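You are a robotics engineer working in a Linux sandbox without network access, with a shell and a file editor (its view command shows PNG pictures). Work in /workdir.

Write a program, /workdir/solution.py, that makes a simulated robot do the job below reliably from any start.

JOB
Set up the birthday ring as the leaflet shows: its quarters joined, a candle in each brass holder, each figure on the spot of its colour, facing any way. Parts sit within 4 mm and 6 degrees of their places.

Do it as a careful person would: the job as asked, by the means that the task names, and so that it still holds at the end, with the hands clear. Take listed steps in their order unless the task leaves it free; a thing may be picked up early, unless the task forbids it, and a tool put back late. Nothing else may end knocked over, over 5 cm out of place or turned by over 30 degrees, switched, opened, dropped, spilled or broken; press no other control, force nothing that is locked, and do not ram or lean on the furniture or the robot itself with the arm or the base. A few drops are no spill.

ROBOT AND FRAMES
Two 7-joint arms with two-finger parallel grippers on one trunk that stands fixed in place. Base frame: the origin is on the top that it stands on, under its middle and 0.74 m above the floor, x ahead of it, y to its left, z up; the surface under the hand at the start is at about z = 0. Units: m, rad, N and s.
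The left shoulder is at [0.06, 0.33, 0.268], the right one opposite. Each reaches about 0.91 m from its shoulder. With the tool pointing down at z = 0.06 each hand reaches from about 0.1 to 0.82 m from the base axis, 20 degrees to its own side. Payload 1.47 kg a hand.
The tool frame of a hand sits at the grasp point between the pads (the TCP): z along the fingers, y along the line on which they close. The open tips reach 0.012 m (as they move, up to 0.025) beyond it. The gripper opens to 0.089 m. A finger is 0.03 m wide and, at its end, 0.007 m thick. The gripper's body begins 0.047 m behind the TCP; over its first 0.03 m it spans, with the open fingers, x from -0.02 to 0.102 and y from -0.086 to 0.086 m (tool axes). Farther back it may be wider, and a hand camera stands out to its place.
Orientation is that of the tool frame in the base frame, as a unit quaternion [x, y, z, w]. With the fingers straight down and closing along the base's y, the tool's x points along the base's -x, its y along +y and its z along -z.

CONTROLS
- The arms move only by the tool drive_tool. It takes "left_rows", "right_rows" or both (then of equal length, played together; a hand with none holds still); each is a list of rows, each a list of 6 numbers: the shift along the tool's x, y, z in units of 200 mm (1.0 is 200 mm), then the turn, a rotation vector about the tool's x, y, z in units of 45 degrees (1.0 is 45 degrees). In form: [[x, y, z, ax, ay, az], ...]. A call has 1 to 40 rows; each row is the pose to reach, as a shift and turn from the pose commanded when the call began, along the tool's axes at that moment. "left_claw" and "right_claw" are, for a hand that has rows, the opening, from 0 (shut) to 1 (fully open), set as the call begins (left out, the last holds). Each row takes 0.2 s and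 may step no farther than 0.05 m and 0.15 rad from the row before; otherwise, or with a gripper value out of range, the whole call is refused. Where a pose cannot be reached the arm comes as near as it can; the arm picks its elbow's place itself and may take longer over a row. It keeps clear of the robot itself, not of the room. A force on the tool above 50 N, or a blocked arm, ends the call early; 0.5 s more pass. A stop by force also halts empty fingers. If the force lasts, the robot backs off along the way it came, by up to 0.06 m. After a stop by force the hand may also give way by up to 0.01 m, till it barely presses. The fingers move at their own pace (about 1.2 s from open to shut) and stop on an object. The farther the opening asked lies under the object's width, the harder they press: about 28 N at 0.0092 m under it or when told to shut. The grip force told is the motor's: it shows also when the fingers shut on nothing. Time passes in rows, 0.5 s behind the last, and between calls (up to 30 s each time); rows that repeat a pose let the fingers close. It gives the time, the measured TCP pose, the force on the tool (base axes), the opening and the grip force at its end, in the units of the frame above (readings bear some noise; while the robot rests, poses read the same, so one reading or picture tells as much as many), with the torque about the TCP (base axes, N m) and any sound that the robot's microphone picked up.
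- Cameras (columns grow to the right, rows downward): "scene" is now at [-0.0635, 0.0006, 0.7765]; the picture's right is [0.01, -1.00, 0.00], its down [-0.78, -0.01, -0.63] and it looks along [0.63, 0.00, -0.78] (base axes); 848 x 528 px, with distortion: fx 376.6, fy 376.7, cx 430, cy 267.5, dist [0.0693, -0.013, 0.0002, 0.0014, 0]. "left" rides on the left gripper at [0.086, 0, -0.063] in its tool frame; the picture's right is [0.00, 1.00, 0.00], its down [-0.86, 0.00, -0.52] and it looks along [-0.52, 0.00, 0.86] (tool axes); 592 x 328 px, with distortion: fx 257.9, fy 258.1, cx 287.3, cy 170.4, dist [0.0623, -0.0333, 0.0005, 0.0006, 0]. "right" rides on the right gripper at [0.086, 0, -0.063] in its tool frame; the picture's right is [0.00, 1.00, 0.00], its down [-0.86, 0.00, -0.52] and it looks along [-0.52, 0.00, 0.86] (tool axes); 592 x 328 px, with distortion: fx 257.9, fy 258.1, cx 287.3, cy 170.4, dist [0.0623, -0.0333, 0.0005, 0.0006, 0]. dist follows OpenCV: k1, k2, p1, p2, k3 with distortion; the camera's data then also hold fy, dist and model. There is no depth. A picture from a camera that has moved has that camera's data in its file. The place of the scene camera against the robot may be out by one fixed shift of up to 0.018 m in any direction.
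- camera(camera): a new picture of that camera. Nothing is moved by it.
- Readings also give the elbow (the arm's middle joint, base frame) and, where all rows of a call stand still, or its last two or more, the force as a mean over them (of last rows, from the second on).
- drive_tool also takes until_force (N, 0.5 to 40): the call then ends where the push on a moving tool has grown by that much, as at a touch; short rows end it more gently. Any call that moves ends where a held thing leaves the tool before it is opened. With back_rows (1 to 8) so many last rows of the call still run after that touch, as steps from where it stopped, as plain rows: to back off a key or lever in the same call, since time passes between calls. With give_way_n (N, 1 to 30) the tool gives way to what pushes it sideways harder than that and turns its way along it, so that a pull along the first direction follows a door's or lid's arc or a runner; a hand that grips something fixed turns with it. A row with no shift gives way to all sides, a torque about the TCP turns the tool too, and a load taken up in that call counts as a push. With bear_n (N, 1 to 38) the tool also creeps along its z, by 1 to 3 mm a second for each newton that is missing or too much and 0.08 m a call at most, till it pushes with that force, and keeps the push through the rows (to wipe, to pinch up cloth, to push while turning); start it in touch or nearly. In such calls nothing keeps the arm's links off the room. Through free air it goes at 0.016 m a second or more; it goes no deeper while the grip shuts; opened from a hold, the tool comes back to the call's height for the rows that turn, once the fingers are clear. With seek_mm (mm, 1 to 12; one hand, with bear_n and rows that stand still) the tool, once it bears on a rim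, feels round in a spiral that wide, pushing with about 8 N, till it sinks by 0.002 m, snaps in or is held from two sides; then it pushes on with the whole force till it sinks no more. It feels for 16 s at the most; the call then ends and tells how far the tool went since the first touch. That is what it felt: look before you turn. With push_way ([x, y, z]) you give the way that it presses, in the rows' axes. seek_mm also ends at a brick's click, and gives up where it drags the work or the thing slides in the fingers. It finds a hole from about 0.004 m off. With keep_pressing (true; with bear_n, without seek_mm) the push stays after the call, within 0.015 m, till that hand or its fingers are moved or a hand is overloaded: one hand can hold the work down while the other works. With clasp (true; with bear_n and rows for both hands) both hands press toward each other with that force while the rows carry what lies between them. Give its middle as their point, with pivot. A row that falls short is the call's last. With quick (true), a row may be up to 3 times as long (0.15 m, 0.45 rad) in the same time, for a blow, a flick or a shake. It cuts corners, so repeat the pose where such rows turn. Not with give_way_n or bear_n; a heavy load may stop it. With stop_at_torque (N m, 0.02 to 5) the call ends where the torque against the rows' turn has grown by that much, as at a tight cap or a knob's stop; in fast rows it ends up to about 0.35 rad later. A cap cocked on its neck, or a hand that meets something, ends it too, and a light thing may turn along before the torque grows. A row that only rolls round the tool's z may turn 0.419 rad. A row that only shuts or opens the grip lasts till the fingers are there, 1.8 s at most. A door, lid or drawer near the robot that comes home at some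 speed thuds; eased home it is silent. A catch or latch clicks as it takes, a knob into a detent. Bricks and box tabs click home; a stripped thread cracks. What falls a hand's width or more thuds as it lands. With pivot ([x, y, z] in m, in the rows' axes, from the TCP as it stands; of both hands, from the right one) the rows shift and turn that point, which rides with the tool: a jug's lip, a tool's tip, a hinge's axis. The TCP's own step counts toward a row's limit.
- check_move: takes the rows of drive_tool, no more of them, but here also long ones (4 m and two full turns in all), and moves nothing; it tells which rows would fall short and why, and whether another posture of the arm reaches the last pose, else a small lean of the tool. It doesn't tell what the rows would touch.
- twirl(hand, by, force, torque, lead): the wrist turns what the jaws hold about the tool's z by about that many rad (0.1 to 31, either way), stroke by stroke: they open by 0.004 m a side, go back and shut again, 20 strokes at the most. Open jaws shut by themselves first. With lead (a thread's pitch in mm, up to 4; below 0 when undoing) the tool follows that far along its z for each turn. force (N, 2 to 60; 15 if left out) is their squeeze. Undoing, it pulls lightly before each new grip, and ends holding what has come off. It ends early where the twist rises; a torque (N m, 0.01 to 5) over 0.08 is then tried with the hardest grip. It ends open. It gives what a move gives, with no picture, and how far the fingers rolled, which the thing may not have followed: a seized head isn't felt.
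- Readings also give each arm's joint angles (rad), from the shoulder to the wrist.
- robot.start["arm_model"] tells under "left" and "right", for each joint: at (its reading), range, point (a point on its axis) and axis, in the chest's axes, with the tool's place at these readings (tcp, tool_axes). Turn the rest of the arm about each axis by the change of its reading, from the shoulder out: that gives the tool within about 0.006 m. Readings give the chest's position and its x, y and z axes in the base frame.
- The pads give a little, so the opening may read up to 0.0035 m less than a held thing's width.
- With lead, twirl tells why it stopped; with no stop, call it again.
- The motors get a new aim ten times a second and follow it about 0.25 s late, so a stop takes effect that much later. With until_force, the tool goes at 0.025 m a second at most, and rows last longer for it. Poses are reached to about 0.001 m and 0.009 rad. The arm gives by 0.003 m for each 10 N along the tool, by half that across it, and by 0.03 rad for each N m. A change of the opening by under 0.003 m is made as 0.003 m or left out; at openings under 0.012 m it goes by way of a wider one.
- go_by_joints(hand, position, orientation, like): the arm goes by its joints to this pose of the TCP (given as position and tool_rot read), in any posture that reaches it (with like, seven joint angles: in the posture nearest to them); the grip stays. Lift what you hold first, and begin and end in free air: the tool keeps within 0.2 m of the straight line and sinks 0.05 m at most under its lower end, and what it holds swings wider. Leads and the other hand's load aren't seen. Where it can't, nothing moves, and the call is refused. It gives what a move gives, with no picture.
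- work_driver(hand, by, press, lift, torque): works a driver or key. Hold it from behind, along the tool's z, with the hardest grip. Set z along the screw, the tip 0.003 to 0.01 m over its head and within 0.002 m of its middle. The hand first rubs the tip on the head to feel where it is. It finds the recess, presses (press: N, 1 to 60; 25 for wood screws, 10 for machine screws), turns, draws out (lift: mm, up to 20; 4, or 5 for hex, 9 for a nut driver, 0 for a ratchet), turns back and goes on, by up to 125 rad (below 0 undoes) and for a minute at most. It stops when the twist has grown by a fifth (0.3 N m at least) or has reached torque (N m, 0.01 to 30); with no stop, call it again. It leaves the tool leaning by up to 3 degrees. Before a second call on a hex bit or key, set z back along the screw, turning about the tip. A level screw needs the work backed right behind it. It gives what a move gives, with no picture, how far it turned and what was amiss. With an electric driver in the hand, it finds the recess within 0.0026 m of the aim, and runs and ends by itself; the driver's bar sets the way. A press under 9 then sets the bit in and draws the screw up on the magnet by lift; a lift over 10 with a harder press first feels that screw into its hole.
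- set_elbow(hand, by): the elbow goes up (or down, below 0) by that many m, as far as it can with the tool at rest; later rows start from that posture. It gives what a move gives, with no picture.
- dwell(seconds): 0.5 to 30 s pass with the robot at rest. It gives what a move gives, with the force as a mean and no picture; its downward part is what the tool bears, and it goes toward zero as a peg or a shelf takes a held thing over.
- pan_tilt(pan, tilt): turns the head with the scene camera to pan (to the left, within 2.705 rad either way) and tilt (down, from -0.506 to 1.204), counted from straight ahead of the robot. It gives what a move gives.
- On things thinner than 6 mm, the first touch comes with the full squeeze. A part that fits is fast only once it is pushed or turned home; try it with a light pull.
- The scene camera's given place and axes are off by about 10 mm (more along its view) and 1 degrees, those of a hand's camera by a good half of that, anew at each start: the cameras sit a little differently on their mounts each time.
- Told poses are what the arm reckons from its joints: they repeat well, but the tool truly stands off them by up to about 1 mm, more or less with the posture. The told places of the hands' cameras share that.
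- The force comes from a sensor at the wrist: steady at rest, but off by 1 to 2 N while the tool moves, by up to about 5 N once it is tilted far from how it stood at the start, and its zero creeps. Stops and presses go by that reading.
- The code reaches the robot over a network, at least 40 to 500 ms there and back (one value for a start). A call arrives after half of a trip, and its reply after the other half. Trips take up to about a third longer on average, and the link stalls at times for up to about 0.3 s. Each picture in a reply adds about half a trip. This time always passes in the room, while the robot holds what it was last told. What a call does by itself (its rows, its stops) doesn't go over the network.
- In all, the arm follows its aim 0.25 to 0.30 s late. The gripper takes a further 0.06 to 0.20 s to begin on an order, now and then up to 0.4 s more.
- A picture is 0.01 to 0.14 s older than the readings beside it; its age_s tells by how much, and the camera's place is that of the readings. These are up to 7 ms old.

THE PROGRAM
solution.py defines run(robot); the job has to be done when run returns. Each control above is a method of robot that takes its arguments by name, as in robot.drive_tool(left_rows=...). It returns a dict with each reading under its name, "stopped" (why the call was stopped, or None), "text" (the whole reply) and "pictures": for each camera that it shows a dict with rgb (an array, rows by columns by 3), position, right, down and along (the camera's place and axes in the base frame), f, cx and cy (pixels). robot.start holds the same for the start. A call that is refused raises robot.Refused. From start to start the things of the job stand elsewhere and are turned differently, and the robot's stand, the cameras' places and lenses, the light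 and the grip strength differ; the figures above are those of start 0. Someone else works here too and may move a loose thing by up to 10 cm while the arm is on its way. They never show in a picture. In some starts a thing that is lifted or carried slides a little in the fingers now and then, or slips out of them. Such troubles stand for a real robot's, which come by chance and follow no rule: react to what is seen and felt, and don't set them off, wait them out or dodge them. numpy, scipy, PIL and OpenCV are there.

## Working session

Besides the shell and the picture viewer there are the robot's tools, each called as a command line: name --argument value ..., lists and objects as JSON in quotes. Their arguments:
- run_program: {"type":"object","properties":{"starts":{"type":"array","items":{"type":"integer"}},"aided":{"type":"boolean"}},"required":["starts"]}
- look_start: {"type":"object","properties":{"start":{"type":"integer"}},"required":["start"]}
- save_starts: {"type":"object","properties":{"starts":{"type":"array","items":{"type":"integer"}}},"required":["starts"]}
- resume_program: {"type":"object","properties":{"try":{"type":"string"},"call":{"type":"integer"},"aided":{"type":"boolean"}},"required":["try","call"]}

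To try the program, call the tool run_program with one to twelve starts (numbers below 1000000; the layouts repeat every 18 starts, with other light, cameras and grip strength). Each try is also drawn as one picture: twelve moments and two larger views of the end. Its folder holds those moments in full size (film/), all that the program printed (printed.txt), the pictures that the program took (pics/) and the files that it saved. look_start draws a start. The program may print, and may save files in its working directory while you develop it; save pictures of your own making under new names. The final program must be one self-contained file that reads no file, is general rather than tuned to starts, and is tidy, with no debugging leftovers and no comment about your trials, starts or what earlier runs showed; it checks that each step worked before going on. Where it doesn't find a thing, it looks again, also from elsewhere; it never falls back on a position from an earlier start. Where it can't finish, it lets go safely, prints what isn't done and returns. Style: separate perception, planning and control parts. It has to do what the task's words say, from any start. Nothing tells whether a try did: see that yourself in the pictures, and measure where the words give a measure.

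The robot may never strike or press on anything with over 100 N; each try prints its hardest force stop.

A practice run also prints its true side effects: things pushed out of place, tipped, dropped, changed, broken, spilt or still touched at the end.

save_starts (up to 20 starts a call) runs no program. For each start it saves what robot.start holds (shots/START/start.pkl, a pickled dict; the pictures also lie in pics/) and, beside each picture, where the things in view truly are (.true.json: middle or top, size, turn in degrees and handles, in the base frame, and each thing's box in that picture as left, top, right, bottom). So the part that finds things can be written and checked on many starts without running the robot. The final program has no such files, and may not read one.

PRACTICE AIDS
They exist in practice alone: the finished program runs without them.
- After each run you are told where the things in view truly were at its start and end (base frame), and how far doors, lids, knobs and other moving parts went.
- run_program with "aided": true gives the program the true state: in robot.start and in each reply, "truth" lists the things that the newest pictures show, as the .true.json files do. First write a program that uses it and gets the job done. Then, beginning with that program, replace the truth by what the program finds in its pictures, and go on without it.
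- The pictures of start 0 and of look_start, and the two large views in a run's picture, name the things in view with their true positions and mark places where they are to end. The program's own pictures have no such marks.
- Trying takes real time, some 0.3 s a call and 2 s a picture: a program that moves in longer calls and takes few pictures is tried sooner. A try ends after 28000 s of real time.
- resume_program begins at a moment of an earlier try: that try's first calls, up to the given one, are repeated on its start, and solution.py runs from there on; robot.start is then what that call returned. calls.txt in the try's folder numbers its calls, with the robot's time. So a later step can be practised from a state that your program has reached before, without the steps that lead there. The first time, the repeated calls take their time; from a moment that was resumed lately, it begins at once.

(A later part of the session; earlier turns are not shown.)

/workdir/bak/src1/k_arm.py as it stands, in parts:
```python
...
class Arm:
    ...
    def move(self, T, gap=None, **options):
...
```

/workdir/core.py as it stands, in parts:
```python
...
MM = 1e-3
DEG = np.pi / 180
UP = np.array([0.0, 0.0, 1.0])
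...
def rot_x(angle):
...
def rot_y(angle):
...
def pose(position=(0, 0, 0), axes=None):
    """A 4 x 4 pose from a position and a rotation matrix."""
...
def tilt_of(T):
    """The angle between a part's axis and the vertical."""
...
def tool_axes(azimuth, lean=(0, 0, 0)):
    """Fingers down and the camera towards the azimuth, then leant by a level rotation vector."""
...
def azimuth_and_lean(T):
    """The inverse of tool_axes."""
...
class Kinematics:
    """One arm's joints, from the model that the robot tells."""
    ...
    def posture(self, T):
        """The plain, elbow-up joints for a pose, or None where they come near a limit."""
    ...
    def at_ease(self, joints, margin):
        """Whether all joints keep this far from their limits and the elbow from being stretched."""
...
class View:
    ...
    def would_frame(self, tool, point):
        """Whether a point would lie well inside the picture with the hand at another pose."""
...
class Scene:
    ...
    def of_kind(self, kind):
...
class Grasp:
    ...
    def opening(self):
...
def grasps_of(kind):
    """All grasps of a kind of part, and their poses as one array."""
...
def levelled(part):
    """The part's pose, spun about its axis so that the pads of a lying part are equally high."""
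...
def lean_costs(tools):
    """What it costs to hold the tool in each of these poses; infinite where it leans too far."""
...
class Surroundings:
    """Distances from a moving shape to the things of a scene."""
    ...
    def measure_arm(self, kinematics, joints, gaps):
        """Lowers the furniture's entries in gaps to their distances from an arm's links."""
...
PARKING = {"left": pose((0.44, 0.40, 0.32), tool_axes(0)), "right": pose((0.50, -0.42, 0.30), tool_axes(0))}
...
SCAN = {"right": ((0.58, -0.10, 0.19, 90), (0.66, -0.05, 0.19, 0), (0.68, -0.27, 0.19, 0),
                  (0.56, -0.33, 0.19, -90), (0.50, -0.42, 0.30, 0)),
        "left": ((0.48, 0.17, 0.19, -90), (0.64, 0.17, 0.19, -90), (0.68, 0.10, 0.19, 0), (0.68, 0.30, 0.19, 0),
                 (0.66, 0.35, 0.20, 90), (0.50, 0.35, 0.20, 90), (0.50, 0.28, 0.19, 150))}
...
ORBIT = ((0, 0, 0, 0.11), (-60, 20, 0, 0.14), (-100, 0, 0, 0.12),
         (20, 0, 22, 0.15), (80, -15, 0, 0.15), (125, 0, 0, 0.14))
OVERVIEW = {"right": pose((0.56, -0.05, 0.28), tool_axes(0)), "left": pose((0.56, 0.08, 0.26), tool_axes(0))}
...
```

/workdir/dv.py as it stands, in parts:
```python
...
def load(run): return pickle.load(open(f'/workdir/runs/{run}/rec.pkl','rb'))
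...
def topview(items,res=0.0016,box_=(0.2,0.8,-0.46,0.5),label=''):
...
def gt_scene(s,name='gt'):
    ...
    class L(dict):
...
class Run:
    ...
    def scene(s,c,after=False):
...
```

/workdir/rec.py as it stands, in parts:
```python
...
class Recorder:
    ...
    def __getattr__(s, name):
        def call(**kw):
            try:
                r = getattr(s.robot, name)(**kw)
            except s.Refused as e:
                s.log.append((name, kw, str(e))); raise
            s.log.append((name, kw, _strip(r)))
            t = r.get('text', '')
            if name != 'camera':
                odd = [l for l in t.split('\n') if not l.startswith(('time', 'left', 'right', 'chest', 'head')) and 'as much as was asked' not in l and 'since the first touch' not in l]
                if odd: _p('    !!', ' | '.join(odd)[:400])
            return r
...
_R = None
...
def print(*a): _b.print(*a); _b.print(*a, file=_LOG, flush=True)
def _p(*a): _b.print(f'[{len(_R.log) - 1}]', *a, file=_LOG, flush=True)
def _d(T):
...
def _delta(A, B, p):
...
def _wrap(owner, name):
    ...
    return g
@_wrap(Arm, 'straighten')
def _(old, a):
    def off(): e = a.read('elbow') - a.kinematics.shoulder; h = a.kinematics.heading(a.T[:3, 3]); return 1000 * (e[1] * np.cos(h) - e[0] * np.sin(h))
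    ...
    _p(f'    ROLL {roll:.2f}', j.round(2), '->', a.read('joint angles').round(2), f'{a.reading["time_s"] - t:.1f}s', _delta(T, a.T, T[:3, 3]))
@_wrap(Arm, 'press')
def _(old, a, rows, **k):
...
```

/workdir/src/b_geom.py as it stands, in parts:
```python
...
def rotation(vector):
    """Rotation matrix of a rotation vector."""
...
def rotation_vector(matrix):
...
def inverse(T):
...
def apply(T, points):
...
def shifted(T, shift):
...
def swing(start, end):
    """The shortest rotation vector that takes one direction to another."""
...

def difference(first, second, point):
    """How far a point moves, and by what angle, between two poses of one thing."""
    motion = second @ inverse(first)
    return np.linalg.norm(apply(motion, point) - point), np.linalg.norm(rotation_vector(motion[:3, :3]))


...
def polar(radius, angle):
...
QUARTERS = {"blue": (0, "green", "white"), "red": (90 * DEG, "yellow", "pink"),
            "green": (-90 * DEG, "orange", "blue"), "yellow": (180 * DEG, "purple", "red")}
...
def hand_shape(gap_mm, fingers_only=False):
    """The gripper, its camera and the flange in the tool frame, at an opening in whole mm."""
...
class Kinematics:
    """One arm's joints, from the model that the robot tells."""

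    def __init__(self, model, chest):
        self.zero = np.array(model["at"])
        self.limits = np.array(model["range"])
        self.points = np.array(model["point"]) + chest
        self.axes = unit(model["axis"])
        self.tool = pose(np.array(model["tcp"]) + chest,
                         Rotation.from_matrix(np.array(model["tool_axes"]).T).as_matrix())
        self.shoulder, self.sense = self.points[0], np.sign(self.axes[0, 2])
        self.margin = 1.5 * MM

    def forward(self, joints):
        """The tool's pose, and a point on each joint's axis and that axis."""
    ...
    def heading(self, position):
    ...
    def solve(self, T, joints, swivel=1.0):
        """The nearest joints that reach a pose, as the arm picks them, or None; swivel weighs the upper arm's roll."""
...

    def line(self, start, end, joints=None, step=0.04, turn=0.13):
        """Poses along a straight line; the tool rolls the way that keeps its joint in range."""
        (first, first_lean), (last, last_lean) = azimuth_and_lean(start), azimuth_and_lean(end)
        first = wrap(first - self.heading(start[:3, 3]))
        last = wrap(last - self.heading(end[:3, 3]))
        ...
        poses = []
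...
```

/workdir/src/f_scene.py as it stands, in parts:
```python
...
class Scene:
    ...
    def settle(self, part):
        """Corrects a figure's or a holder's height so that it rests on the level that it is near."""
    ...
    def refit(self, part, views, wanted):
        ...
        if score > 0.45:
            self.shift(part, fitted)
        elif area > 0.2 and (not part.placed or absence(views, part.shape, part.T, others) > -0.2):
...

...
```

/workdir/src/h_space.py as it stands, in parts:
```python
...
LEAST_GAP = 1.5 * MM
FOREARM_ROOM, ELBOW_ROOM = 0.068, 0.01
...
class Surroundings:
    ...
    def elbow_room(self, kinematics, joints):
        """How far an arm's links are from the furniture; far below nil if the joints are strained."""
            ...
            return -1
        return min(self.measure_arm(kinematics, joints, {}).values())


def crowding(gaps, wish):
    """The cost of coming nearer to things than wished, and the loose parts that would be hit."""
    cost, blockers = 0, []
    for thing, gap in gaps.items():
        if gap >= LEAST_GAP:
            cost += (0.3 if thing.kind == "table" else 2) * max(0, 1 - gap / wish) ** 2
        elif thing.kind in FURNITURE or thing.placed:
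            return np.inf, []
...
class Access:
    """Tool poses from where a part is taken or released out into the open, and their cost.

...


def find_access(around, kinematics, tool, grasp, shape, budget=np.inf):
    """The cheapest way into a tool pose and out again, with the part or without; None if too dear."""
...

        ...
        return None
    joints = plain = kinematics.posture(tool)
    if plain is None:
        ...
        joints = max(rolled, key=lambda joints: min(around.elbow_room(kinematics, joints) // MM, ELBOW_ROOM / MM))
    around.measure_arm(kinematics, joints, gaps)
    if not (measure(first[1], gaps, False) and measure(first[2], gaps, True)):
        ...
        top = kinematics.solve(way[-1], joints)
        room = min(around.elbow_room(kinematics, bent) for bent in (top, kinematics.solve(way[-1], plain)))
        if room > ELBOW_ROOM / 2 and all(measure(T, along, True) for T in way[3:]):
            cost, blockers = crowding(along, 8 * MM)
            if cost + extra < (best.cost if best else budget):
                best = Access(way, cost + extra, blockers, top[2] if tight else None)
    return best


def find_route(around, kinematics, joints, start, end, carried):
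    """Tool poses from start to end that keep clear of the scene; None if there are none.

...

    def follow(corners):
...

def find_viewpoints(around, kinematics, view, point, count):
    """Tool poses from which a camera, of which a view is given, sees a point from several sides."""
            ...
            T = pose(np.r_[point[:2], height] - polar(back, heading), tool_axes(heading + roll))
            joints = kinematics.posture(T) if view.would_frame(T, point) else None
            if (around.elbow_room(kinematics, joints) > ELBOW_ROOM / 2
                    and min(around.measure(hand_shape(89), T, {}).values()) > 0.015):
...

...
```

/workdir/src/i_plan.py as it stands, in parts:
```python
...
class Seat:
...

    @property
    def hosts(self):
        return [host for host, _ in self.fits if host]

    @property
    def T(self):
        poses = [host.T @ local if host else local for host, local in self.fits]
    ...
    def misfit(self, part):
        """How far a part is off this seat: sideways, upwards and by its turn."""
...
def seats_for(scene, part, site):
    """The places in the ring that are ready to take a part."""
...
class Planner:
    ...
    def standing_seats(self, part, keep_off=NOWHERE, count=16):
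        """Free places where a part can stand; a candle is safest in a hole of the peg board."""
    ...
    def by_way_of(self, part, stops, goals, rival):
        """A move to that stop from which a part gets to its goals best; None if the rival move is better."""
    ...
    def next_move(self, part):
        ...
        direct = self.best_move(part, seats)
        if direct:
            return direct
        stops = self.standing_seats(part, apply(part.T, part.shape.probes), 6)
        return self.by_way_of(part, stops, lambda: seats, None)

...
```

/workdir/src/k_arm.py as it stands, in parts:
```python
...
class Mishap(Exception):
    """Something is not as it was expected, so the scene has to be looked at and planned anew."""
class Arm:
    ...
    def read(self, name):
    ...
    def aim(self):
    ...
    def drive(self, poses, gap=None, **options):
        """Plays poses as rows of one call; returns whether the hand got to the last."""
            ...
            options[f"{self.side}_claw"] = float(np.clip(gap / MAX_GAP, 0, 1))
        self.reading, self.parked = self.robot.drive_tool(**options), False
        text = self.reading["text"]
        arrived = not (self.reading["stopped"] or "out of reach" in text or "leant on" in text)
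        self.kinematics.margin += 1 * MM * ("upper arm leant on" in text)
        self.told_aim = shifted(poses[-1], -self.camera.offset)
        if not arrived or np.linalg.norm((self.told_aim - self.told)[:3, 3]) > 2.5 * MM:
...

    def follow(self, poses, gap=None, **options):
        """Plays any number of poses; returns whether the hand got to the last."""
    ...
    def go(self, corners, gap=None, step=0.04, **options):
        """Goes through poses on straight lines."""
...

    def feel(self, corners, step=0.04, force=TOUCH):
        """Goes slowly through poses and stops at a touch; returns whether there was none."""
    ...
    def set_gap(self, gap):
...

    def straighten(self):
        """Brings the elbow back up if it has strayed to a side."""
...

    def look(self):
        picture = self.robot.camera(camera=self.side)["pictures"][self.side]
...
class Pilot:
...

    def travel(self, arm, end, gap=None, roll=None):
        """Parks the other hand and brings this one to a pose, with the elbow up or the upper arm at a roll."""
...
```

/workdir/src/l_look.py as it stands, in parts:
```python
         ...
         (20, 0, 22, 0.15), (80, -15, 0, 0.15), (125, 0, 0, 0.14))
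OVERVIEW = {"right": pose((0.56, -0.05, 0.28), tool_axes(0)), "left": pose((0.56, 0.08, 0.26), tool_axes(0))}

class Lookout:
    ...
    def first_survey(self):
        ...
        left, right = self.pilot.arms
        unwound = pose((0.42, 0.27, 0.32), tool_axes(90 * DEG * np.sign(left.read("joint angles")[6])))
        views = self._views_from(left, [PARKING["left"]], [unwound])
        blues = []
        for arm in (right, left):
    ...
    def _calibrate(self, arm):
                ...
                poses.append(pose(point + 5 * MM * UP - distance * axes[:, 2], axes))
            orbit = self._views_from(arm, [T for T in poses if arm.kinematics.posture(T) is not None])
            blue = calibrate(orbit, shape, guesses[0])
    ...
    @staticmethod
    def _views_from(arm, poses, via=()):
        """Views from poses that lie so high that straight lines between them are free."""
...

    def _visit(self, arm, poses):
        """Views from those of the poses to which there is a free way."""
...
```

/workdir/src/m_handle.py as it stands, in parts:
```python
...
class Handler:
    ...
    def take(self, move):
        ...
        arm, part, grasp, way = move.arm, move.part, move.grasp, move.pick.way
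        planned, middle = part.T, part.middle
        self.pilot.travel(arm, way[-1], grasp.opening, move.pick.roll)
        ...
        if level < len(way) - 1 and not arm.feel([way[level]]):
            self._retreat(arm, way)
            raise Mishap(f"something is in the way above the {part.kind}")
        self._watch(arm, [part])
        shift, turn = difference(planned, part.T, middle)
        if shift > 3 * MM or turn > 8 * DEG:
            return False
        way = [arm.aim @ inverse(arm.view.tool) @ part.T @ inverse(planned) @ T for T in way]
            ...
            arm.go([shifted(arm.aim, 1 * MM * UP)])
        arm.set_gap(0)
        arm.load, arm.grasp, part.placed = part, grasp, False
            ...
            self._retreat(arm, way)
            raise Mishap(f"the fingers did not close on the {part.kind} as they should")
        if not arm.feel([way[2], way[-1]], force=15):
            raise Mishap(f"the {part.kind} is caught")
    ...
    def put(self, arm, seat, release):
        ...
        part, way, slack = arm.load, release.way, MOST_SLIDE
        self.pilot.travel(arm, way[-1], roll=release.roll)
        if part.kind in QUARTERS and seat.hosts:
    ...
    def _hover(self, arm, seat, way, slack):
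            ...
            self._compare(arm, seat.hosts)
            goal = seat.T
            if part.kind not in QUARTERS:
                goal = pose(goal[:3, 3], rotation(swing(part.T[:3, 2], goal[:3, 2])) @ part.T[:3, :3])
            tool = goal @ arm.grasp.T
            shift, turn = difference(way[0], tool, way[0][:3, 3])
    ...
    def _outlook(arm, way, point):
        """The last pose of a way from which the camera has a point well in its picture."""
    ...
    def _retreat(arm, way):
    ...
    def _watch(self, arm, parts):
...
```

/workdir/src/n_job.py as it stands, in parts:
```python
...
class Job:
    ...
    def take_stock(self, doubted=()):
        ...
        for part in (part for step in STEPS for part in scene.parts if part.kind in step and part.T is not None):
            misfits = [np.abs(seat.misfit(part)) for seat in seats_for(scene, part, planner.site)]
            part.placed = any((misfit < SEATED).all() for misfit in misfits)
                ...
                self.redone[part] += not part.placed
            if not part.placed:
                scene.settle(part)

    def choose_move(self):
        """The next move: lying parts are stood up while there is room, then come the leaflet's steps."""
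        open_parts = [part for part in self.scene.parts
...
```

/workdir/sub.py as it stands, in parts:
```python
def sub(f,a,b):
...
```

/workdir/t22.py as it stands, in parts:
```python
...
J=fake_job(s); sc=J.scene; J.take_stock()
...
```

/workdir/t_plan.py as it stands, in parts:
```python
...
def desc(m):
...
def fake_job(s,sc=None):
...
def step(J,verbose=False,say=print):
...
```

```bash
cd /workdir && cat t_plan.py t_planall.sh sub.py && cat > t28.py <<'E'
from dv import *
for s in range(18):
    st=pickle.load(open(f'shots/{s}/start.pkl','rb')); sc=gt_scene(s); A=Surroundings(sc); out=[]
    for h in('left','right'):
        K=Kinematics(st['arm_model'][h],st['chest position']); K.margin=0; m=1 if h=='right' else -1
        point=np.clip(sc.of_kind('blue')[0].middle,(0.45,-0.14,0),(0.6,0.14,1)); P=[]
        for az,pi,ro,d in ORBIT:
            ax=tool_axes(m*az*DEG)@rot_y(pi*DEG)@rot_x(m*ro*DEG); P.append(pose(point+5*MM*UP-d*ax[:,2],ax))
        P+=[pose(r[:3],tool_axes(r[3]*DEG)) for r in SCAN[h]]+[OVERVIEW[h],PARKING[h]]
        row=[]
        for T in P:
            j=K.posture(T); row.append('--' if j is None else f'{min(A.measure_arm(K,j,{}).values())*1000:.0f}')
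        out.append(' '.join(f'{r:>3}' for r in row))
    print(s,' | '.join(out))
E
python t28.py
```

```text
from dv import *
class FakeArm:
    def __init__(s,side,st):
        s.side=side; s.kinematics=Kinematics(st['arm_model'][side],st['chest position']); s.parked=True
        s.aim=PARKING[side]
def desc(m):
    def d(T): az,le=azimuth_and_lean(T); return f'{T[:3,3].round(3)} az{az/DEG:.0f} lean{np.linalg.norm(le)/DEG:.0f}'
    return f'{m.part.kind:10s} {m.arm.side[0]} c{m.cost:.1f} (g{m.grasp.cost:.1f} p{m.pick.cost:.1f} r{m.release.cost:.1f}) w{m.grasp.width*1000:.0f} {d(m.pick.way[0])} -> {d(m.release.way[0])} {"FINAL" if m.seat.final else "tilt%.0f"%(tilt_of(m.seat.T)/DEG)+"H"*bool(m.seat.depth)} {[b.kind for b in m.blockers] or ""}'+''.join(f' {n}-roll{x.roll:.2f}' for n,x in (('pick',m.pick),('put',m.release)) if x.roll is not None)
def fake_job(s,sc=None):
    st=pickle.load(open(f'shots/{s}/start.pkl','rb')); J=Job.__new__(Job); J.scene=sc or gt_scene(s); J.arms=[FakeArm(h,st) for h in('left','right')]
    J.planner=Planner(J.scene,J.arms); J.tries=dict.fromkeys(J.scene.parts,0); J.redone=dict.fromkeys(J.scene.parts,0); J.find_lost=lambda:None; J.missing=set()
    return J
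def step(J,verbose=False,say=print):
    sc=J.scene; t=time.time(); m=J.choose_move()
    if not m: return None
    a=m.arm; J.tries[m.part]+=1
    r1=find_route(Surroundings(sc),a.kinematics,a.kinematics.posture(a.aim),a.aim,m.pick.way[-1],[(m.grasp.hand,np.eye(4))])
    j=a.kinematics.solve(m.pick.way[-1],a.kinematics.posture(m.pick.way[0]))
    r2=find_route(Surroundings(sc,[m.part]),a.kinematics,j,m.pick.way[-1],m.release.way[-1],[(m.grasp.hand,np.eye(4)),(m.part.shape,inverse(m.grasp.T))])
    if verbose or m.pick.roll is not None or m.release.roll is not None or m.cost>5.5 or not m.seat.final or not r1 or not r2 or time.time()-t>6: say('  ',desc(m),r1 and len(r1),r2 and len(r2),f'{time.time()-t:.1f}s')
    m.part.T=m.release.way[0]@inverse(m.grasp.T)
    for b in J.arms:
        b.parked=b is not a
        if b.parked: b.aim=PARKING[b.side]
    a.aim=m.release.way[-1] if a.kinematics.posture(m.release.way[-1]) is not None else a.aim
    J.take_stock()
    return m
def simulate(s,verbose=False):
    J=fake_job(s); t0=time.time(); J.take_stock(); P=J.planner; print('== start',s,'site',P.site[:2,3],round(yaw_of(P.site)/DEG)); n=0
    while n<45 and step(J,verbose): n+=1
    print('   moves',n,'STUCK '*any(not p.placed for p in J.scene.parts),[p.kind for p in J.scene.parts if not p.placed] or '',f'{time.time()-t0:.0f}s',flush=True)
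    return J
if __name__=='__main__':
    for s in map(int,[a for a in sys.argv[1:] if a!='v']): simulate(s,'v' in sys.argv)
export OMP_NUM_THREADS=1 OPENBLAS_NUM_THREADS=1
(python t_plan.py 0 1 2 3 4 5 6 7 8 >v/o1.txt 2>&1 & python t_plan.py 9 10 11 12 13 14 15 16 17 > v/o2.txt 2>&1; wait); cat v/o1.txt v/o2.txt | sed 's/  */ /g; s/\[ /[/g; s/ \]/]/g; s/0\././g'
def sub(f,a,b):
    f='/workdir/src/'+f if '/' not in f and f[1]=='_' else f
    s=open(f).read(); assert s.count(a)==1,(f,s.count(a),a); open(f,'w').write(s.replace(a,b))
0  30  30  30  30  30  30  30  30  30  30  30  30  30  30  30 |  30  30  30  30  30  30  30  30  30  30  30  30  30
1  30  30  30  30  30  30  30  30  29  30  30  30  30  30  30 |  30  30  30  30  30  30  30  19  28  30  25  30  25
2  30  30  30  30  30  30  30  30  30  30  30  30  30  30  30 |  30  30  30  30  30  30  30  30  30  30  30  30  30
3  30  30  30  30  30  30  30  30  24  30  30  30  30  30  30 |  30  24  30  30  30  30  30  30  30  30  30  30  30
4  30  30  30  30  30  30  30  30  30  30  30  30  30  30  30 |  30  30  30  30  30  30  30  30  30  30  30  30  30
5  30  30  30  30  30  30  30  30  26  30  30  30  30  30  30 |  30  30  30  30  30  30  30  30  30  30  30  30  30
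6  30  30  30  30  30  30  30  30  28  30  30  30  30  30  30 |  30  30  30  30  30  30  30  30  30  30  30  30  30
7  30  30  30  30  30  30  30  25  12  12  11  25  30  30  16 |  30  30  30  30  30  30  30  30  30  30  30  30  30
8  30  30  30  30  30  30  30  30  27  30  30  30  30  30  30 |  30  30  30  30  30  30  30  29  30  30  30  30  30
9  30  30  30  30  30  30  30  30  30  30  30  30  30  30  30 |  30  30  30  30  30  30  30  30  30  30  30  30  30
10  30  30  30  30  30  30  30  30  30  30  30  30  30  30  30 |  30  30  30  30  30  30  30  25  30  30  30  30  30
11  30  30  30  30  30  30  30  30  23  29  30  30  30  30  30 |  30  27  30  30  30  30  30  30  30  30  30  30  30
12  30  30  30  30  30  30  30  30  30  30  30  30  30  30  30 |  30  30  30  30  24  30  30  17  16  28  18  30  18
13  30  30  30  30  30  30  30  30  24  30  30  30  30  30  30 |  30  30  30  30  30  30  30  30  30  30  30  30  30
14  30  30  30  30  30  30  30  30  30  30  30  30  30  30  30 |  30  30  30  30  30  30  30  30  30  30  30  30  30
15  30  26  30  30  30  30  30  30  30  30  30  30  30  30  30 |  30  30  30  30  30  30  30  30  30  30  30  30  30
16  30  30  30  30  30  30  30  30  30  30  30  30  30  30  30 |  30  30  30  30  30  30  30  30  30  30  30  30  30
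17  30  30  30  30  30  30  30  30  30  30  30  30  30  30  30 |  30  30  30  30  30  30  30  30  30  30  30  30  30
```

```bash
cd /workdir && cat > e1.py <<'E'
from sub import sub
import re
def cut(f,start,end,new):
    f='/workdir/src/'+f; s=open(f).read(); a=s.index(start); b=s.index(end,a) if end else len(s); open(f,'w').write(s[:a]+new+s[b:])
# geometry
sub('b_geom.py','''def difference(first, second, point):''','''def aligned(T, goal):
    """The pose moved to the goal's place and swung to its axis, without a spin about that."""
    return pose(goal[:3, 3], rotation(swing(T[:3, 2], goal[:3, 2])) @ T[:3, :3])


def line(start, end, step, turn=0.13):
    """Poses in even steps along the straight way from one pose to another."""
    shift, vector = (end - start)[:3, 3], rotation_vector(end[:3, :3] @ start[:3, :3].T)
    count = 1 + int(max(np.linalg.norm(shift) / step, np.linalg.norm(vector) / turn))
    return [pose(start[:3, 3] + share * shift, rotation(share * vector) @ start[:3, :3])
            for share in np.arange(1, count + 1) / count]


def difference(first, second, point):''')
cut('b_geom.py','\n    def line(self, start, end',None,'''
    def between(self, start, end, step):
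        """Postures in even steps from one to another, each of which moves the hand by about so much."""
        count = 1 + int(np.linalg.norm((end - start) * self.LEVERS) / step)
        return np.linspace(start, end, count + 1)[1:]
''')
sub('b_geom.py','''from the model that the robot tells."""
''','''from the model that the robot tells."""
    LEVERS = np.array([0.6, 0.6, 0.45, 0.5, 0.3, 0.3, 0.18])
''')
sub('b_geom.py','self.margin = 1.5 * MM','self.margin = 7.5 * MM')
# scene
sub('f_scene.py','''            self.shift(part, fitted)''','''            self.shift(part, fitted if part.shape.sidedness else aligned(part.T, fitted))''')
# space
sub('h_space.py','''        return min(self.measure_arm(kinematics, joints, {}).values())
''','''        return min(self.measure_arm(kinematics, joints, {}).values())

    def posture(self, kinematics, T):
        """The joints for a pose, with the elbow swung aside if the furniture is near; None if there are none."""
        plain = kinematics.posture(T)
        if plain is None or self.elbow_room(kinematics, plain) >= ELBOW_ROOM:
            return plain
        rolled = [kinematics.rolled(T, plain, plain[2] + roll) for roll in (0, -0.3, 0.3, -0.6, 0.6, -0.9, 0.9)]
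        return max(rolled, key=lambda joints: min(self.elbow_room(kinematics, joints), ELBOW_ROOM) // MM)
''')
cut('h_space.py','    """Tool poses from where a part is taken','def find_access','''    """Tool poses from where a part is taken or released out into the open, and the arm's joints there."""
    way: list
    posture: np.ndarray
    cost: float
    blockers: list


''')
cut('h_space.py','    joints = plain = kinematics.posture(tool)','    around.measure_arm(kinematics, joints, gaps)','''    joints = around.posture(kinematics, tool)
    if joints is None:
        return None
''')
sub('h_space.py','''        room = min(around.elbow_room(kinematics, bent) for bent in (top, kinematics.solve(way[-1], plain)))
        if room > ELBOW_ROOM / 2 and all''','''        if around.elbow_room(kinematics, top) > 2 * LEAST_GAP and all''')
sub('h_space.py','Access(way, cost + extra, blockers, top[2] if tight else None)','Access(way, top, cost + extra, blockers)')
cut('h_space.py','def find_route','def find_viewpoints','''def find_route(around, kinematics, start, end, carried):
    """Postures that lead from one to another clear of the scene, with the joints moving evenly; or None.

    carried lists the shapes that move along, each with its pose in the tool frame.
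    """
    def measure(joints, gaps):
        tool = kinematics.forward(joints)[0]
        for shape, local in carried:
            around.measure(shape, tool @ local, gaps)
        return around.measure_arm(kinematics, joints, gaps)

    def raised(joints, height):
        """The posture with the arm tipped back at the shoulder till the tool is about so high."""
        tool = kinematics.forward(joints)[0][:3, 3]
        return joints - np.eye(7)[1] * max(0, height - tool[2]) / np.linalg.norm(tool - kinematics.shoulder)

    def cost_of(corners):
        gaps = {}
        for first, last in zip([start] + corners, corners):
            for joints in kinematics.between(first, last, 0.025):
                measure(joints, gaps)
            cost, blockers = crowding(gaps, 18 * MM)
            if blockers or cost >= best[0]:
                return np.inf
        return cost

    middle = kinematics.forward((start + end) / 2)[0][:3, 3]
    hub = kinematics.posture(pose((0.54, np.clip(middle[1], -0.2, 0.2), 0.24), tool_axes(0)))
    detours = [[]] + [[raised(start, height), raised(end, height)] for height in (0.16, 0.2, 0.25, 0.3)]
    for height in (0.2, 0, 0.3):
        turning = [np.r_[hub[:6], joints[6]] for joints in (start, end)]
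        detours.append([raised(start, height), *turning, raised(end, height)])
    best = np.inf, None
    for index, corners in enumerate(detours):
        if best[0] <= 0.15 * (index + 1):
            break
        best = min(best, (cost_of(corners + [end]) + 0.15 * index, corners + [end]), key=lambda pair: pair[0])
    return best[1]


''')
sub('h_space.py','''kinematics.posture(T) if view.would_frame(T, point) else None
            if (around.elbow_room(kinematics, joints) > ELBOW_ROOM / 2''','''around.posture(kinematics, T) if view.would_frame(T, point) else None
            if (around.elbow_room(kinematics, joints) > 2 * LEAST_GAP''')
# planner
sub('i_plan.py','''        if direct:
            return direct
        stops = self.standing_seats(part, apply(part.T, part.shape.probes), 6)
        return self.by_way_of(part, stops, lambda: seats, None)''','''        if direct and (part.kind not in QUARTERS or direct.cost < 5):
            return direct
        stops = self.standing_seats(part, apply(part.T, part.shape.probes), 6)
        return self.by_way_of(part, stops, lambda: seats, direct) or direct''')
# arm
cut('k_arm.py','        self.reading, self.parked = self.robot.drive_tool','        text = self.reading','''        return self._note(self.robot.drive_tool(**options), poses[-1])

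    def _note(self, reading, goal):
        """Takes in the reply to a move; returns whether the hand got to the goal."""
        self.reading, self.parked = reading, False
''')
sub('k_arm.py','self.told_aim = shifted(poses[-1], -self.camera.offset)','self.told_aim = shifted(goal, -self.camera.offset)')
cut('k_arm.py','    def follow(self','    def feel(','''    def go(self, corners, step=0.04, **options):
        """Goes through poses on straight lines; returns whether the hand got to the last."""
        poses = [T for start, end in zip([self.aim, *corners], corners) for T in line(start, end, step)]
        return all(self.drive(poses[start:start + 20], **options) for start in range(0, len(poses), 20))

    def sweep(self, postures, end):
        """Goes by the joints through postures, the last of which is that of a pose; returns whether it got there."""
        steps = [joints for start, corner in zip([self.joints, *postures], postures)
                 if corner is postures[-1] or np.abs(corner - start).max() > 0.01
                 for joints in self.kinematics.between(start, corner, 0.5)]
        goals = [self.kinematics.forward(joints)[0] for joints in steps[:-1]] + [end]
        return all(self._step(joints, goal) for joints, goal in zip(steps, goals))

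    def _step(self, joints, goal):
        try:
            reading = self.robot.go_by_joints(
                hand=self.side, position=(goal[:3, 3] - self.camera.offset).tolist(), like=joints.tolist(),
                orientation=Rotation.from_matrix(goal[:3, :3]).as_quat().tolist())
        except self.robot.Refused:
            return self.go([goal], 0.08, until_force=10)
        return self._note(reading, goal)

''')
cut('k_arm.py','    def straighten(','    def look(','')
sub('k_arm.py','''    @property
    def gap(self):''','''    @property
    def joints(self):
        return self.read("joint angles")

    @property
    def gap(self):''')
cut('k_arm.py','    def travel(self',None,'''    def travel(self, arm, end, gap=None, posture=None):
        """Parks the other hand and brings this one to a pose and an opening."""
        for other in self.arms:
            if other is not arm:
                self.park(other)
        self._travel(arm, end, gap, posture)

    def park(self, arm):
        if not arm.parked:
            self._travel(arm, PARKING[arm.side])
            arm.parked = True

    def _travel(self, arm, end, gap=None, posture=None):
        around = Surroundings(self.scene, [arm.load])
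        posture = around.posture(arm.kinematics, end) if posture is None else posture
        for attempt in range(0 if posture is None else 4):
            if attempt:
                self._draw_back(arm, gap)
            carried = [(hand_shape(round(arm.gap / MM)), np.eye(4))]
            if arm.load:
                carried.append((arm.load.shape, inverse(arm.grasp.T)))
            route = find_route(around, arm.kinematics, arm.joints, posture, carried)
            if route:
                if not arm.sweep(route, end):
                    raise Mishap(f"the {arm.side} hand was stopped on its way")
                if gap and abs(gap - arm.gap) > 2 * MM:
                    arm.set_gap(gap)
                return
        raise Mishap(f"there is no free way for the {arm.side} hand")

    @staticmethod
    def _draw_back(arm, gap):
        """Frees a hand that is hemmed in: up a little, towards the shoulder, and with the fingers nearer."""
        if arm.aim[2, 3] < 0.25:
            arm.feel([shifted(arm.aim, polar(-0.015, arm.kinematics.heading(arm.aim[:3, 3])) + 0.03 * UP)])
        if gap and gap < arm.gap:
            arm.set_gap(gap)
''')
# look
sub('l_look.py','''        unwound = pose((0.42, 0.27, 0.32), tool_axes(90 * DEG * np.sign(left.read("joint angles")[6])))
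        views = self._views_from(left, [PARKING["left"]], [unwound])
''','''        views = self._views_from(left, [UNWOUND, PARKING["left"]])[1:]
''')
sub('l_look.py','''OVERVIEW = {''','''# Where the left hand rolls out of its first posture, well away from the counter.
UNWOUND = pose((0.42, 0.26, 0.32), tool_axes(0))
OVERVIEW = {''')
sub('l_look.py','self._views_from(arm, [T for T in poses if arm.kinematics.posture(T) is not None])','self._views_from(arm, poses)')
cut('l_look.py','    def _views_from','    def _visit','''    def _views_from(arm, poses):
        """Views from those of the poses that are in reach; they lie so high that the ways between them are free."""
        views = []
        for T in poses:
            posture = arm.kinematics.posture(T)
            if posture is not None:
                arm.sweep([posture], T)
                views.append(arm.look())
        return views

''')
# handler
cut('m_handle.py','        planned, middle = part.T, part.middle','        arm.set_gap(0)','''        self.pilot.travel(arm, way[-1], grasp.opening, move.pick.posture)
        try:
            way = self._approach(arm, part, way)
            if way:
                self._grip(arm, part, grasp, way[0])
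        finally:
            if not arm.load:
                self._retreat(arm, way or move.pick.way)
        if way and not arm.feel([way[2], way[-1]], force=15):
            raise Mishap(f"the {part.kind} is caught")
        return bool(way)

    def _approach(self, arm, part, way):
        """Goes down to a part with a look from afar and one from near; returns the way, or None if it is off."""
        for level in (self._outlook(arm, way, part.middle), 2):
            if level < len(way) - 1 and not arm.feel([way[level]]):
                raise Mishap(f"something is in the way above the {part.kind}")
            planned, middle = part.T, part.middle
            self._watch(arm, [part])
            shift, turn = difference(planned, part.T, middle)
            if shift > 3 * MM or turn > 8 * DEG:
                return None
            way = [part.T @ inverse(planned) @ T for T in way]
        return [arm.aim @ inverse(arm.view.tool) @ T for T in way]

    def _grip(self, arm, part, grasp, tool):
        """Feels the fingers down beside a part and closes them on it."""
        if not (arm.feel([shifted(tool, 4 * MM * UP)]) and arm.feel([tool], 2 * MM)):
            if arm.T[2, 3] - tool[2, 3] > 3 * MM:
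                raise Mishap(f"the fingers met something beside the {part.kind}")
            arm.go([shifted(arm.aim, 1 * MM * UP)])
''')
sub('m_handle.py','''            self._retreat(arm, way)
            raise Mishap(f"the fingers did not close on the {part.kind} as they should")
        if not arm.feel([way[2], way[-1]], force=15):
            raise Mishap(f"the {part.kind} is caught")
        return True
''','''            raise Mishap(f"the fingers did not close on the {part.kind} as they should")
''')
sub('m_handle.py','roll=release.roll','posture=release.posture')
sub('m_handle.py','''            goal = seat.T
            if part.kind not in QUARTERS:
                goal = pose(goal[:3, 3], rotation(swing(part.T[:3, 2], goal[:3, 2])) @ part.T[:3, :3])
            tool = goal @ arm.grasp.T''','''            tool = (seat.T if part.kind in QUARTERS else aligned(part.T, seat.T)) @ arm.grasp.T''')
# job
sub('n_job.py','''            if not part.placed:
                scene.settle(part)''','''            if not part.placed:
                scene.settle(part)
            elif part.kind == "holder":
                # Brass is hard to tell from wax and yellow wood, so the hole tells a holder's pose best.
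                part.T = seats[np.argmin([misfit[0] for misfit in misfits])].T''')
sub('n_job.py','''            misfits = [np.abs(seat.misfit(part)) for seat in seats_for(scene, part, planner.site)]''','''            seats = seats_for(scene, part, planner.site)
            misfits = [np.abs(seat.misfit(part)) for seat in seats]''')
# dev tools
s=open('rec.py').read(); a=s.index("@_wrap(Arm, 'straighten')"); b=s.index("@_wrap(Arm, 'press')")
open('rec.py','w').write(s[:a]+'''@_wrap(Arm, 'sweep')
def _(old, a, postures, end):
    n, t = len(_R.log), a.reading['time_s']; r = old(a, postures, end); e = np.abs(a.joints - postures[-1]).max()
    _p(f'    sweep {a.side[0]} {len(postures)}/{len(_R.log) - n} {a.reading["time_s"] - t:.1f}s', a.joints.round(2), _delta(end, a.T, end[:3, 3]), f'!! joints off {e:.2f}' * int(e > 0.15))
    return r
@_wrap(Pilot, '_draw_back')
def _(old, a, gap):
    _p('    !! draw back', a.side, _d(a.T)); old(a, gap)
'''+s[b:])
sub('/workdir/rec.py',"s.log.append((name, kw, str(e))); raise","s.log.append((name, kw, str(e))); _p('    !! refused', name, str(e)[:300]); raise")
s=open('t_plan.py').read()
s=s.replace("+''.join(f' {n}-roll{x.roll:.2f}' for n,x in (('pick',m.pick),('put',m.release)) if x.roll is not None)","+''.join(f' {n}-roll{x.posture[2]:.2f}' for n,x in (('pick',m.pick),('put',m.release)) if abs(x.posture[2])>0.5)")
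a=s.index("    r1=find_route"); b=s.index("    m.part.T=m.release")
s=s[:a]+'''    A=Surroundings(sc); r0=True
    for b in J.arms:
        if b is not a and not b.parked: r0=find_route(A,b.kinematics,b.joints,A.posture(b.kinematics,PARKING[b.side]),[(b.hand,np.eye(4))])
    if a.parked: a.joints=A.posture(a.kinematics,PARKING[a.side]); a.hand=m.grasp.hand
    t1=time.time(); r1=find_route(A,a.kinematics,a.joints,m.pick.posture,[(a.hand,np.eye(4))])
    r2=find_route(Surroundings(sc,[m.part]),a.kinematics,m.pick.posture,m.release.posture,[(m.grasp.hand,np.eye(4)),(m.part.shape,inverse(m.grasp.T))])
    a.joints,a.hand=m.release.posture,m.grasp.hand; ROUTES.extend([r1 and len(r1),r2 and len(r2)])
    if verbose or m.cost>5.5 or not (r0 and r1 and r2) or time.time()-t>8: say('  ',desc(m),r0 and '',r1 and len(r1),r2 and len(r2),f'{t1-t:.1f}+{time.time()-t1:.1f}s')
'''+s[b:]
s=s.replace("def step(","ROUTES=[]\ndef step(").replace("f'{time.time()-t0:.0f}s',flush","f'{time.time()-t0:.0f}s',{k:ROUTES.count(k) for k in set(ROUTES)},ROUTES.clear() or '',flush")
open('t_plan.py','w').write(s)
E
python e1.py && python build.py rec.py && bash t_planall.sh
```

```text
== start 0 site [.502 .002] 30
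 moves 21 9s {1: 38, 3: 4} 
== start 1 site [.458 .014] 45
 boat r c7.1 (g2.4 p.1 r.0) w40 [.532 .092 .028] az100 lean55 -> [.629 -.076 .036] az-60 lean40 tilt0 put-roll.68 1 1 .1+.1s
 heart r c6.8 (g2.9 p.1 r.0) w38 [.449 .093 .029] az67 lean46 -> [.599 .086 .056] az165 lean50 tilt0 pick-roll.81 3 3 .0+.1s
 moves 22 4s {1: 42, 3: 2} 
== start 2 site [.49 -.002] 0
 house r c7.6 (g2.9 p.1 r.0) w37 [.495 .086 .029] az60 lean47 -> [.64 .078 .049] az-90 lean50 tilt0 pick-roll.88 1 3 .0+.1s
 moves 21 2s {1: 41, 3: 1} 
== start 3 site [.498 -.01] 60
 moves 20 2s {1: 40} 
== start 4 site [.482 -.002] 0
 holder l c5.9 (g.0 p.8 r.0) w21 [.666 .438 .032] az88 lean6 -> [.587 .1 .031] az-0 lean3 tilt77 3 1 4.3+.1s
 moves 22 7s {1: 43, 3: 1} 
== start 5 site [.486 .002] 150
 moves 21 6s {1: 42} 
== start 6 site [.486 .002] 0
 boat r c6.7 (g2.4 p.1 r.4) w40 [.471 .11 .029] az90 lean45 -> [.55 -.243 .042] az60 lean50 tilt0 1 1 .0+.0s
 moves 22 3s {1: 44} 
== start 7 site [.474 -.002] 0
 moves 18 STUCK ['holder', 'candle'] 78s {1: 36} 
== start 8 site [.462 .026] 45
 heart l c11.4 (g2.9 p.1 r.1) w38 [.524 .126 .027] az-79 lean4 -> [.62 .052 .028] az-90 lean5 tilt95 1 1 1.0+.0s
 heart r c7.1 (g2.4 p.2 r.0) w38 [.62 .035 .027] az90 lean45 -> [.625 .061 .053] az-75 lean50 tilt0 put-roll1.06 1 3 .0+.1s
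 moves 22 5s {1: 40, 3: 4} 
== start 9 site [.466 .006] 30
 green r c6.4 (g2.6 p.7 r1.2) w52 [.718 -.304 .034] az61 lean27 -> [.503 -.288 .035] az4 lean30 tilt0 pick-roll1.02 3 3 1.9+.6s
 moves 22 11s {1: 40, 3: 4} 
== start 10 site [.47 .002] 0
 house r c6.6 (g2.9 p.1 r.0) w37 [.558 .073 .03] az55 lean46 -> [.626 .078 .049] az-75 lean50 tilt0 pick-roll.71 put-roll1.06 1 1 2.8+.0s
 holder l c8.9 (g1.2 p1.8 r.0) w21 [.57 .437 .036] az-86 lean34 -> [.457 .083 .036] az-45 lean33 tilt77 1 1 4.7+.0s
 moves 25 20s {1: 48, 3: 2} 
== start 11 site [.498 .006] 15
 moves 21 4s {1: 41, 3: 1} 
== start 12 site [.454 .006] 0
Traceback (most recent call last):
 File "/workdir/t_plan.py", line 39, in <module>
 for s in map(int,[a for a in sys.argv[1:] if a!='v']): simulate(s,'v' in sys.argv)
 ~~~~~~~~^^^^^^^^^^^^^^^^^^^
 File "/workdir/t_plan.py", line 35, in simulate
 while n<45 and step(J,verbose): n+=1
 ~~~~^^^^^^^^^^^
 File "/workdir/t_plan.py", line 22, in step
 t1=time.time(); r1=find_route(A,a.kinematics,a.joints,m.pick.posture,[(a.hand,np.eye(4))])
 ~~~~~~~~~~^^^^^^^^^^^^^^^^^^^^^^^^^^^^^^^^^^^^^^^^^^^^^^^^^^^^^^^^^^^^^
 File "/workdir/core.py", line 1470, in find_route
 turning = [np.r_[hub[:6], joints[6]] for joints in (start, end)]
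 ~~~^^^^
TypeError: 'NoneType' object is not subscriptable
```

```bash
cd /workdir && cat t22.py; cat > t29.py <<'E'
from t_plan import *
s=7; J=fake_job(s); sc=J.scene; K=J.arms[0].kinematics; K.margin=0; L=sc.furniture['leaflet']
for p in sc.of_kind('holder'): print(p.middle,round(tilt_of(p.T)/DEG), p.T[:3,2].round(2))
print(K.shoulder, apply(L.T,(-.15,.215,.27)))
cv2.imwrite('v/a.png',topview([(t.shape,t.T) for t in sc.furniture.values()]+[(t.shape,t.T) for t in sc.parts],box_=(0.0,0.8,-0.46,0.6)))
for p in sc.of_kind('holder'):
    A=Surroundings(sc,[p]); G,loc=grasps_of('holder'); rows=[]
    for g,T in zip(G,levelled(p)@loc):
        if not np.isfinite(lean_costs(T[None])[0]) or T[2,3]+0.023*T[2,2]-0.0135*abs(T[2,0])<0.001: continue
        gaps=A.measure(g.hand,T,{})
        if crowding(gaps,.008)[0]==np.inf: continue
        j=K.posture(T)
        if j is None: continue
        out=[]
        for r in np.arange(-1.2,1.3,0.3):
            jj=K.rolled(T,j,r)
            if jj is None or not K.at_ease(jj,.2): out.append((-99,-99)); continue
            m=A.measure_arm(K,jj,{}); out.append((round(m[L]*1000),round(m[sc.furniture['counter']]*1000)))
        az,le=azimuth_and_lean(T); rows.append((max(map(min,out)),round(az/DEG),(le[:2]/DEG).round(),round(crowding(gaps,.008)[0],1),out))
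    print(p.middle,len(rows))
    for r in sorted(rows,key=lambda r:-r[0])[:3]: print('  ',*r)
E
python t29.py
```

```text
from t_plan import *
s,kind,near=7,'holder',(0.72,0.388)
if len(sys.argv)>1: s,kind,near=9,'green',(0.72,-0.24)
J=fake_job(s); sc=J.scene; J.take_stock()
part=min(sc.of_kind(kind),key=lambda p:np.linalg.norm(p.middle[:2]-near)); print(part.T.round(2))
grid([topview([(sc.furniture['table'].shape,sc.furniture['table'].T)]+sc.known(),box_=(0.05,0.8,-0.46,0.5),res=0.001,label=str(s))],1)
around=Surroundings(sc,[part]); grasps,local=grasps_of(kind); tools=levelled(part)@local; base=np.array([g.cost for g in grasps])+lean_costs(tools); rows=[]
for a in J.arms:
    c=base+arm_costs(a,tools); k=a.kinematics
    for i in np.flatnonzero(np.isfinite(c)):
        g=around.measure(grasps[i].hand,tools[i],{}); t=min(g,key=g.get)
        if g[t]<0.0015: continue
        j=k.posture(tools[i])
        if j is None: continue
        R=[round(1000*around.elbow_room(k,k.rolled(tools[i],j,j[2]+r)),1) for r in(0.9,0.6,0.3,0,-0.3,-0.6,-0.9,-1.2)]
        tops=[]
        for d in (UP,-tools[i][:3,2],unit(UP+polar(-0.3,k.heading(tools[i][:3,3])))):
            top=shifted(tools[i],0.024*UP+0.072*d); tops.append(round(1000*around.elbow_room(k,k.solve(top,j)),1))
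        az,le=azimuth_and_lean(tools[i]); rows.append((max(R),a.side,round(c[i],1),round(az/DEG),(le[:2]/DEG).round(),R,tops,j[:4].round(2),t.kind,round(g[t]*1000)))
for r in sorted(rows,key=lambda r:-r[0])[:24:2]: print(*r)
[0.7093 0.1643 0.0143] 1 [ 0.   -0.01  1.  ]
[0.7121 0.3307 0.0142] 0 [0.   0.01 1.  ]
[0.7201 0.3879 0.0092] 79 [0.98 0.02 0.2 ]
[0.6642 0.2523 0.0198] 1 [0.01 0.01 1.  ]
[0.0599 0.3299 0.268 ] [0.1109 0.2525 0.27  ]
[0.7093 0.1643 0.0143] 201
   18 -162 [ 16. -48.] 0.9 [(-32, 270), (2, 217), (14, 223), (18, 223), (14, 192), (6, 154), (-5, 112), (-9, 62), (-2, 7)]
   18 153 [-13. -27.] 16.1 [(-23, 171), (1, 171), (14, 171), (18, 171), (14, 171), (-99, -99), (-99, -99), (-99, -99), (-15, 77)]
   18 -177 [  2. -30.] 0.2 [(-35, 229), (-99, -99), (-99, -99), (18, 196), (11, 169), (1, 127), (-6, 85), (-10, 40), (1, -5)]
[0.7121 0.3307 0.0142] 142
   16 -3 [ -2. -30.] 1.1 [(-21, 54), (3, 54), (14, 54), (16, 54), (8, 54), (-5, 15), (2, 3), (-10, 32), (0, -1)]
   15 -153 [ 18. -35.] 8.5 [(-22, 111), (-8, 115), (15, 69), (13, 71), (5, 72), (-3, 72), (-8, 37), (8, -13), (25, -67)]
   15 -153 [ 18. -35.] 8.5 [(-21, 113), (-7, 116), (15, 71), (13, 73), (6, 74), (-3, 74), (-8, 37), (8, -12), (25, -67)]
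[0.7201 0.3879 0.0092] 31
   8 1 [  1. -31.] 0.0 [(-31, 5), (-5, 9), (6, 9), (8, 9), (1, 9), (-8, -20), (6, -19), (23, -64), (1, -8)]
   7 1 [  1. -21.] 0.1 [(-28, 24), (-5, 24), (6, 24), (7, 24), (-1, 23), (-6, 11), (2, -4), (19, -51), (30, -68)]
   7 1 [  1. -31.] 0.1 [(-31, 5), (-5, 8), (6, 8), (7, 8), (0, 8), (-8, -22), (6, -21), (23, -64), (0, -7)]
[0.6642 0.2523 0.0198] 362
   27 155 [-18. -36.] 2.7 [(-8, 72), (18, 72), (27, 72), (26, 72), (18, 72), (5, 72), (-4, 72), (0, 25), (13, -27)]
   27 -160 [ 13. -37.] 2.3 [(-9, 162), (-99, -99), (27, 127), (25, 129), (16, 129), (3, 107), (-5, 68), (2, 18), (20, -45)]
   27 -145 [ 22. -32.] 1.7 [(-99, -99), (10, 192), (27, 166), (26, 166), (19, 160), (7, 125), (-3, 86), (-5, 39), (10, -19)]
```

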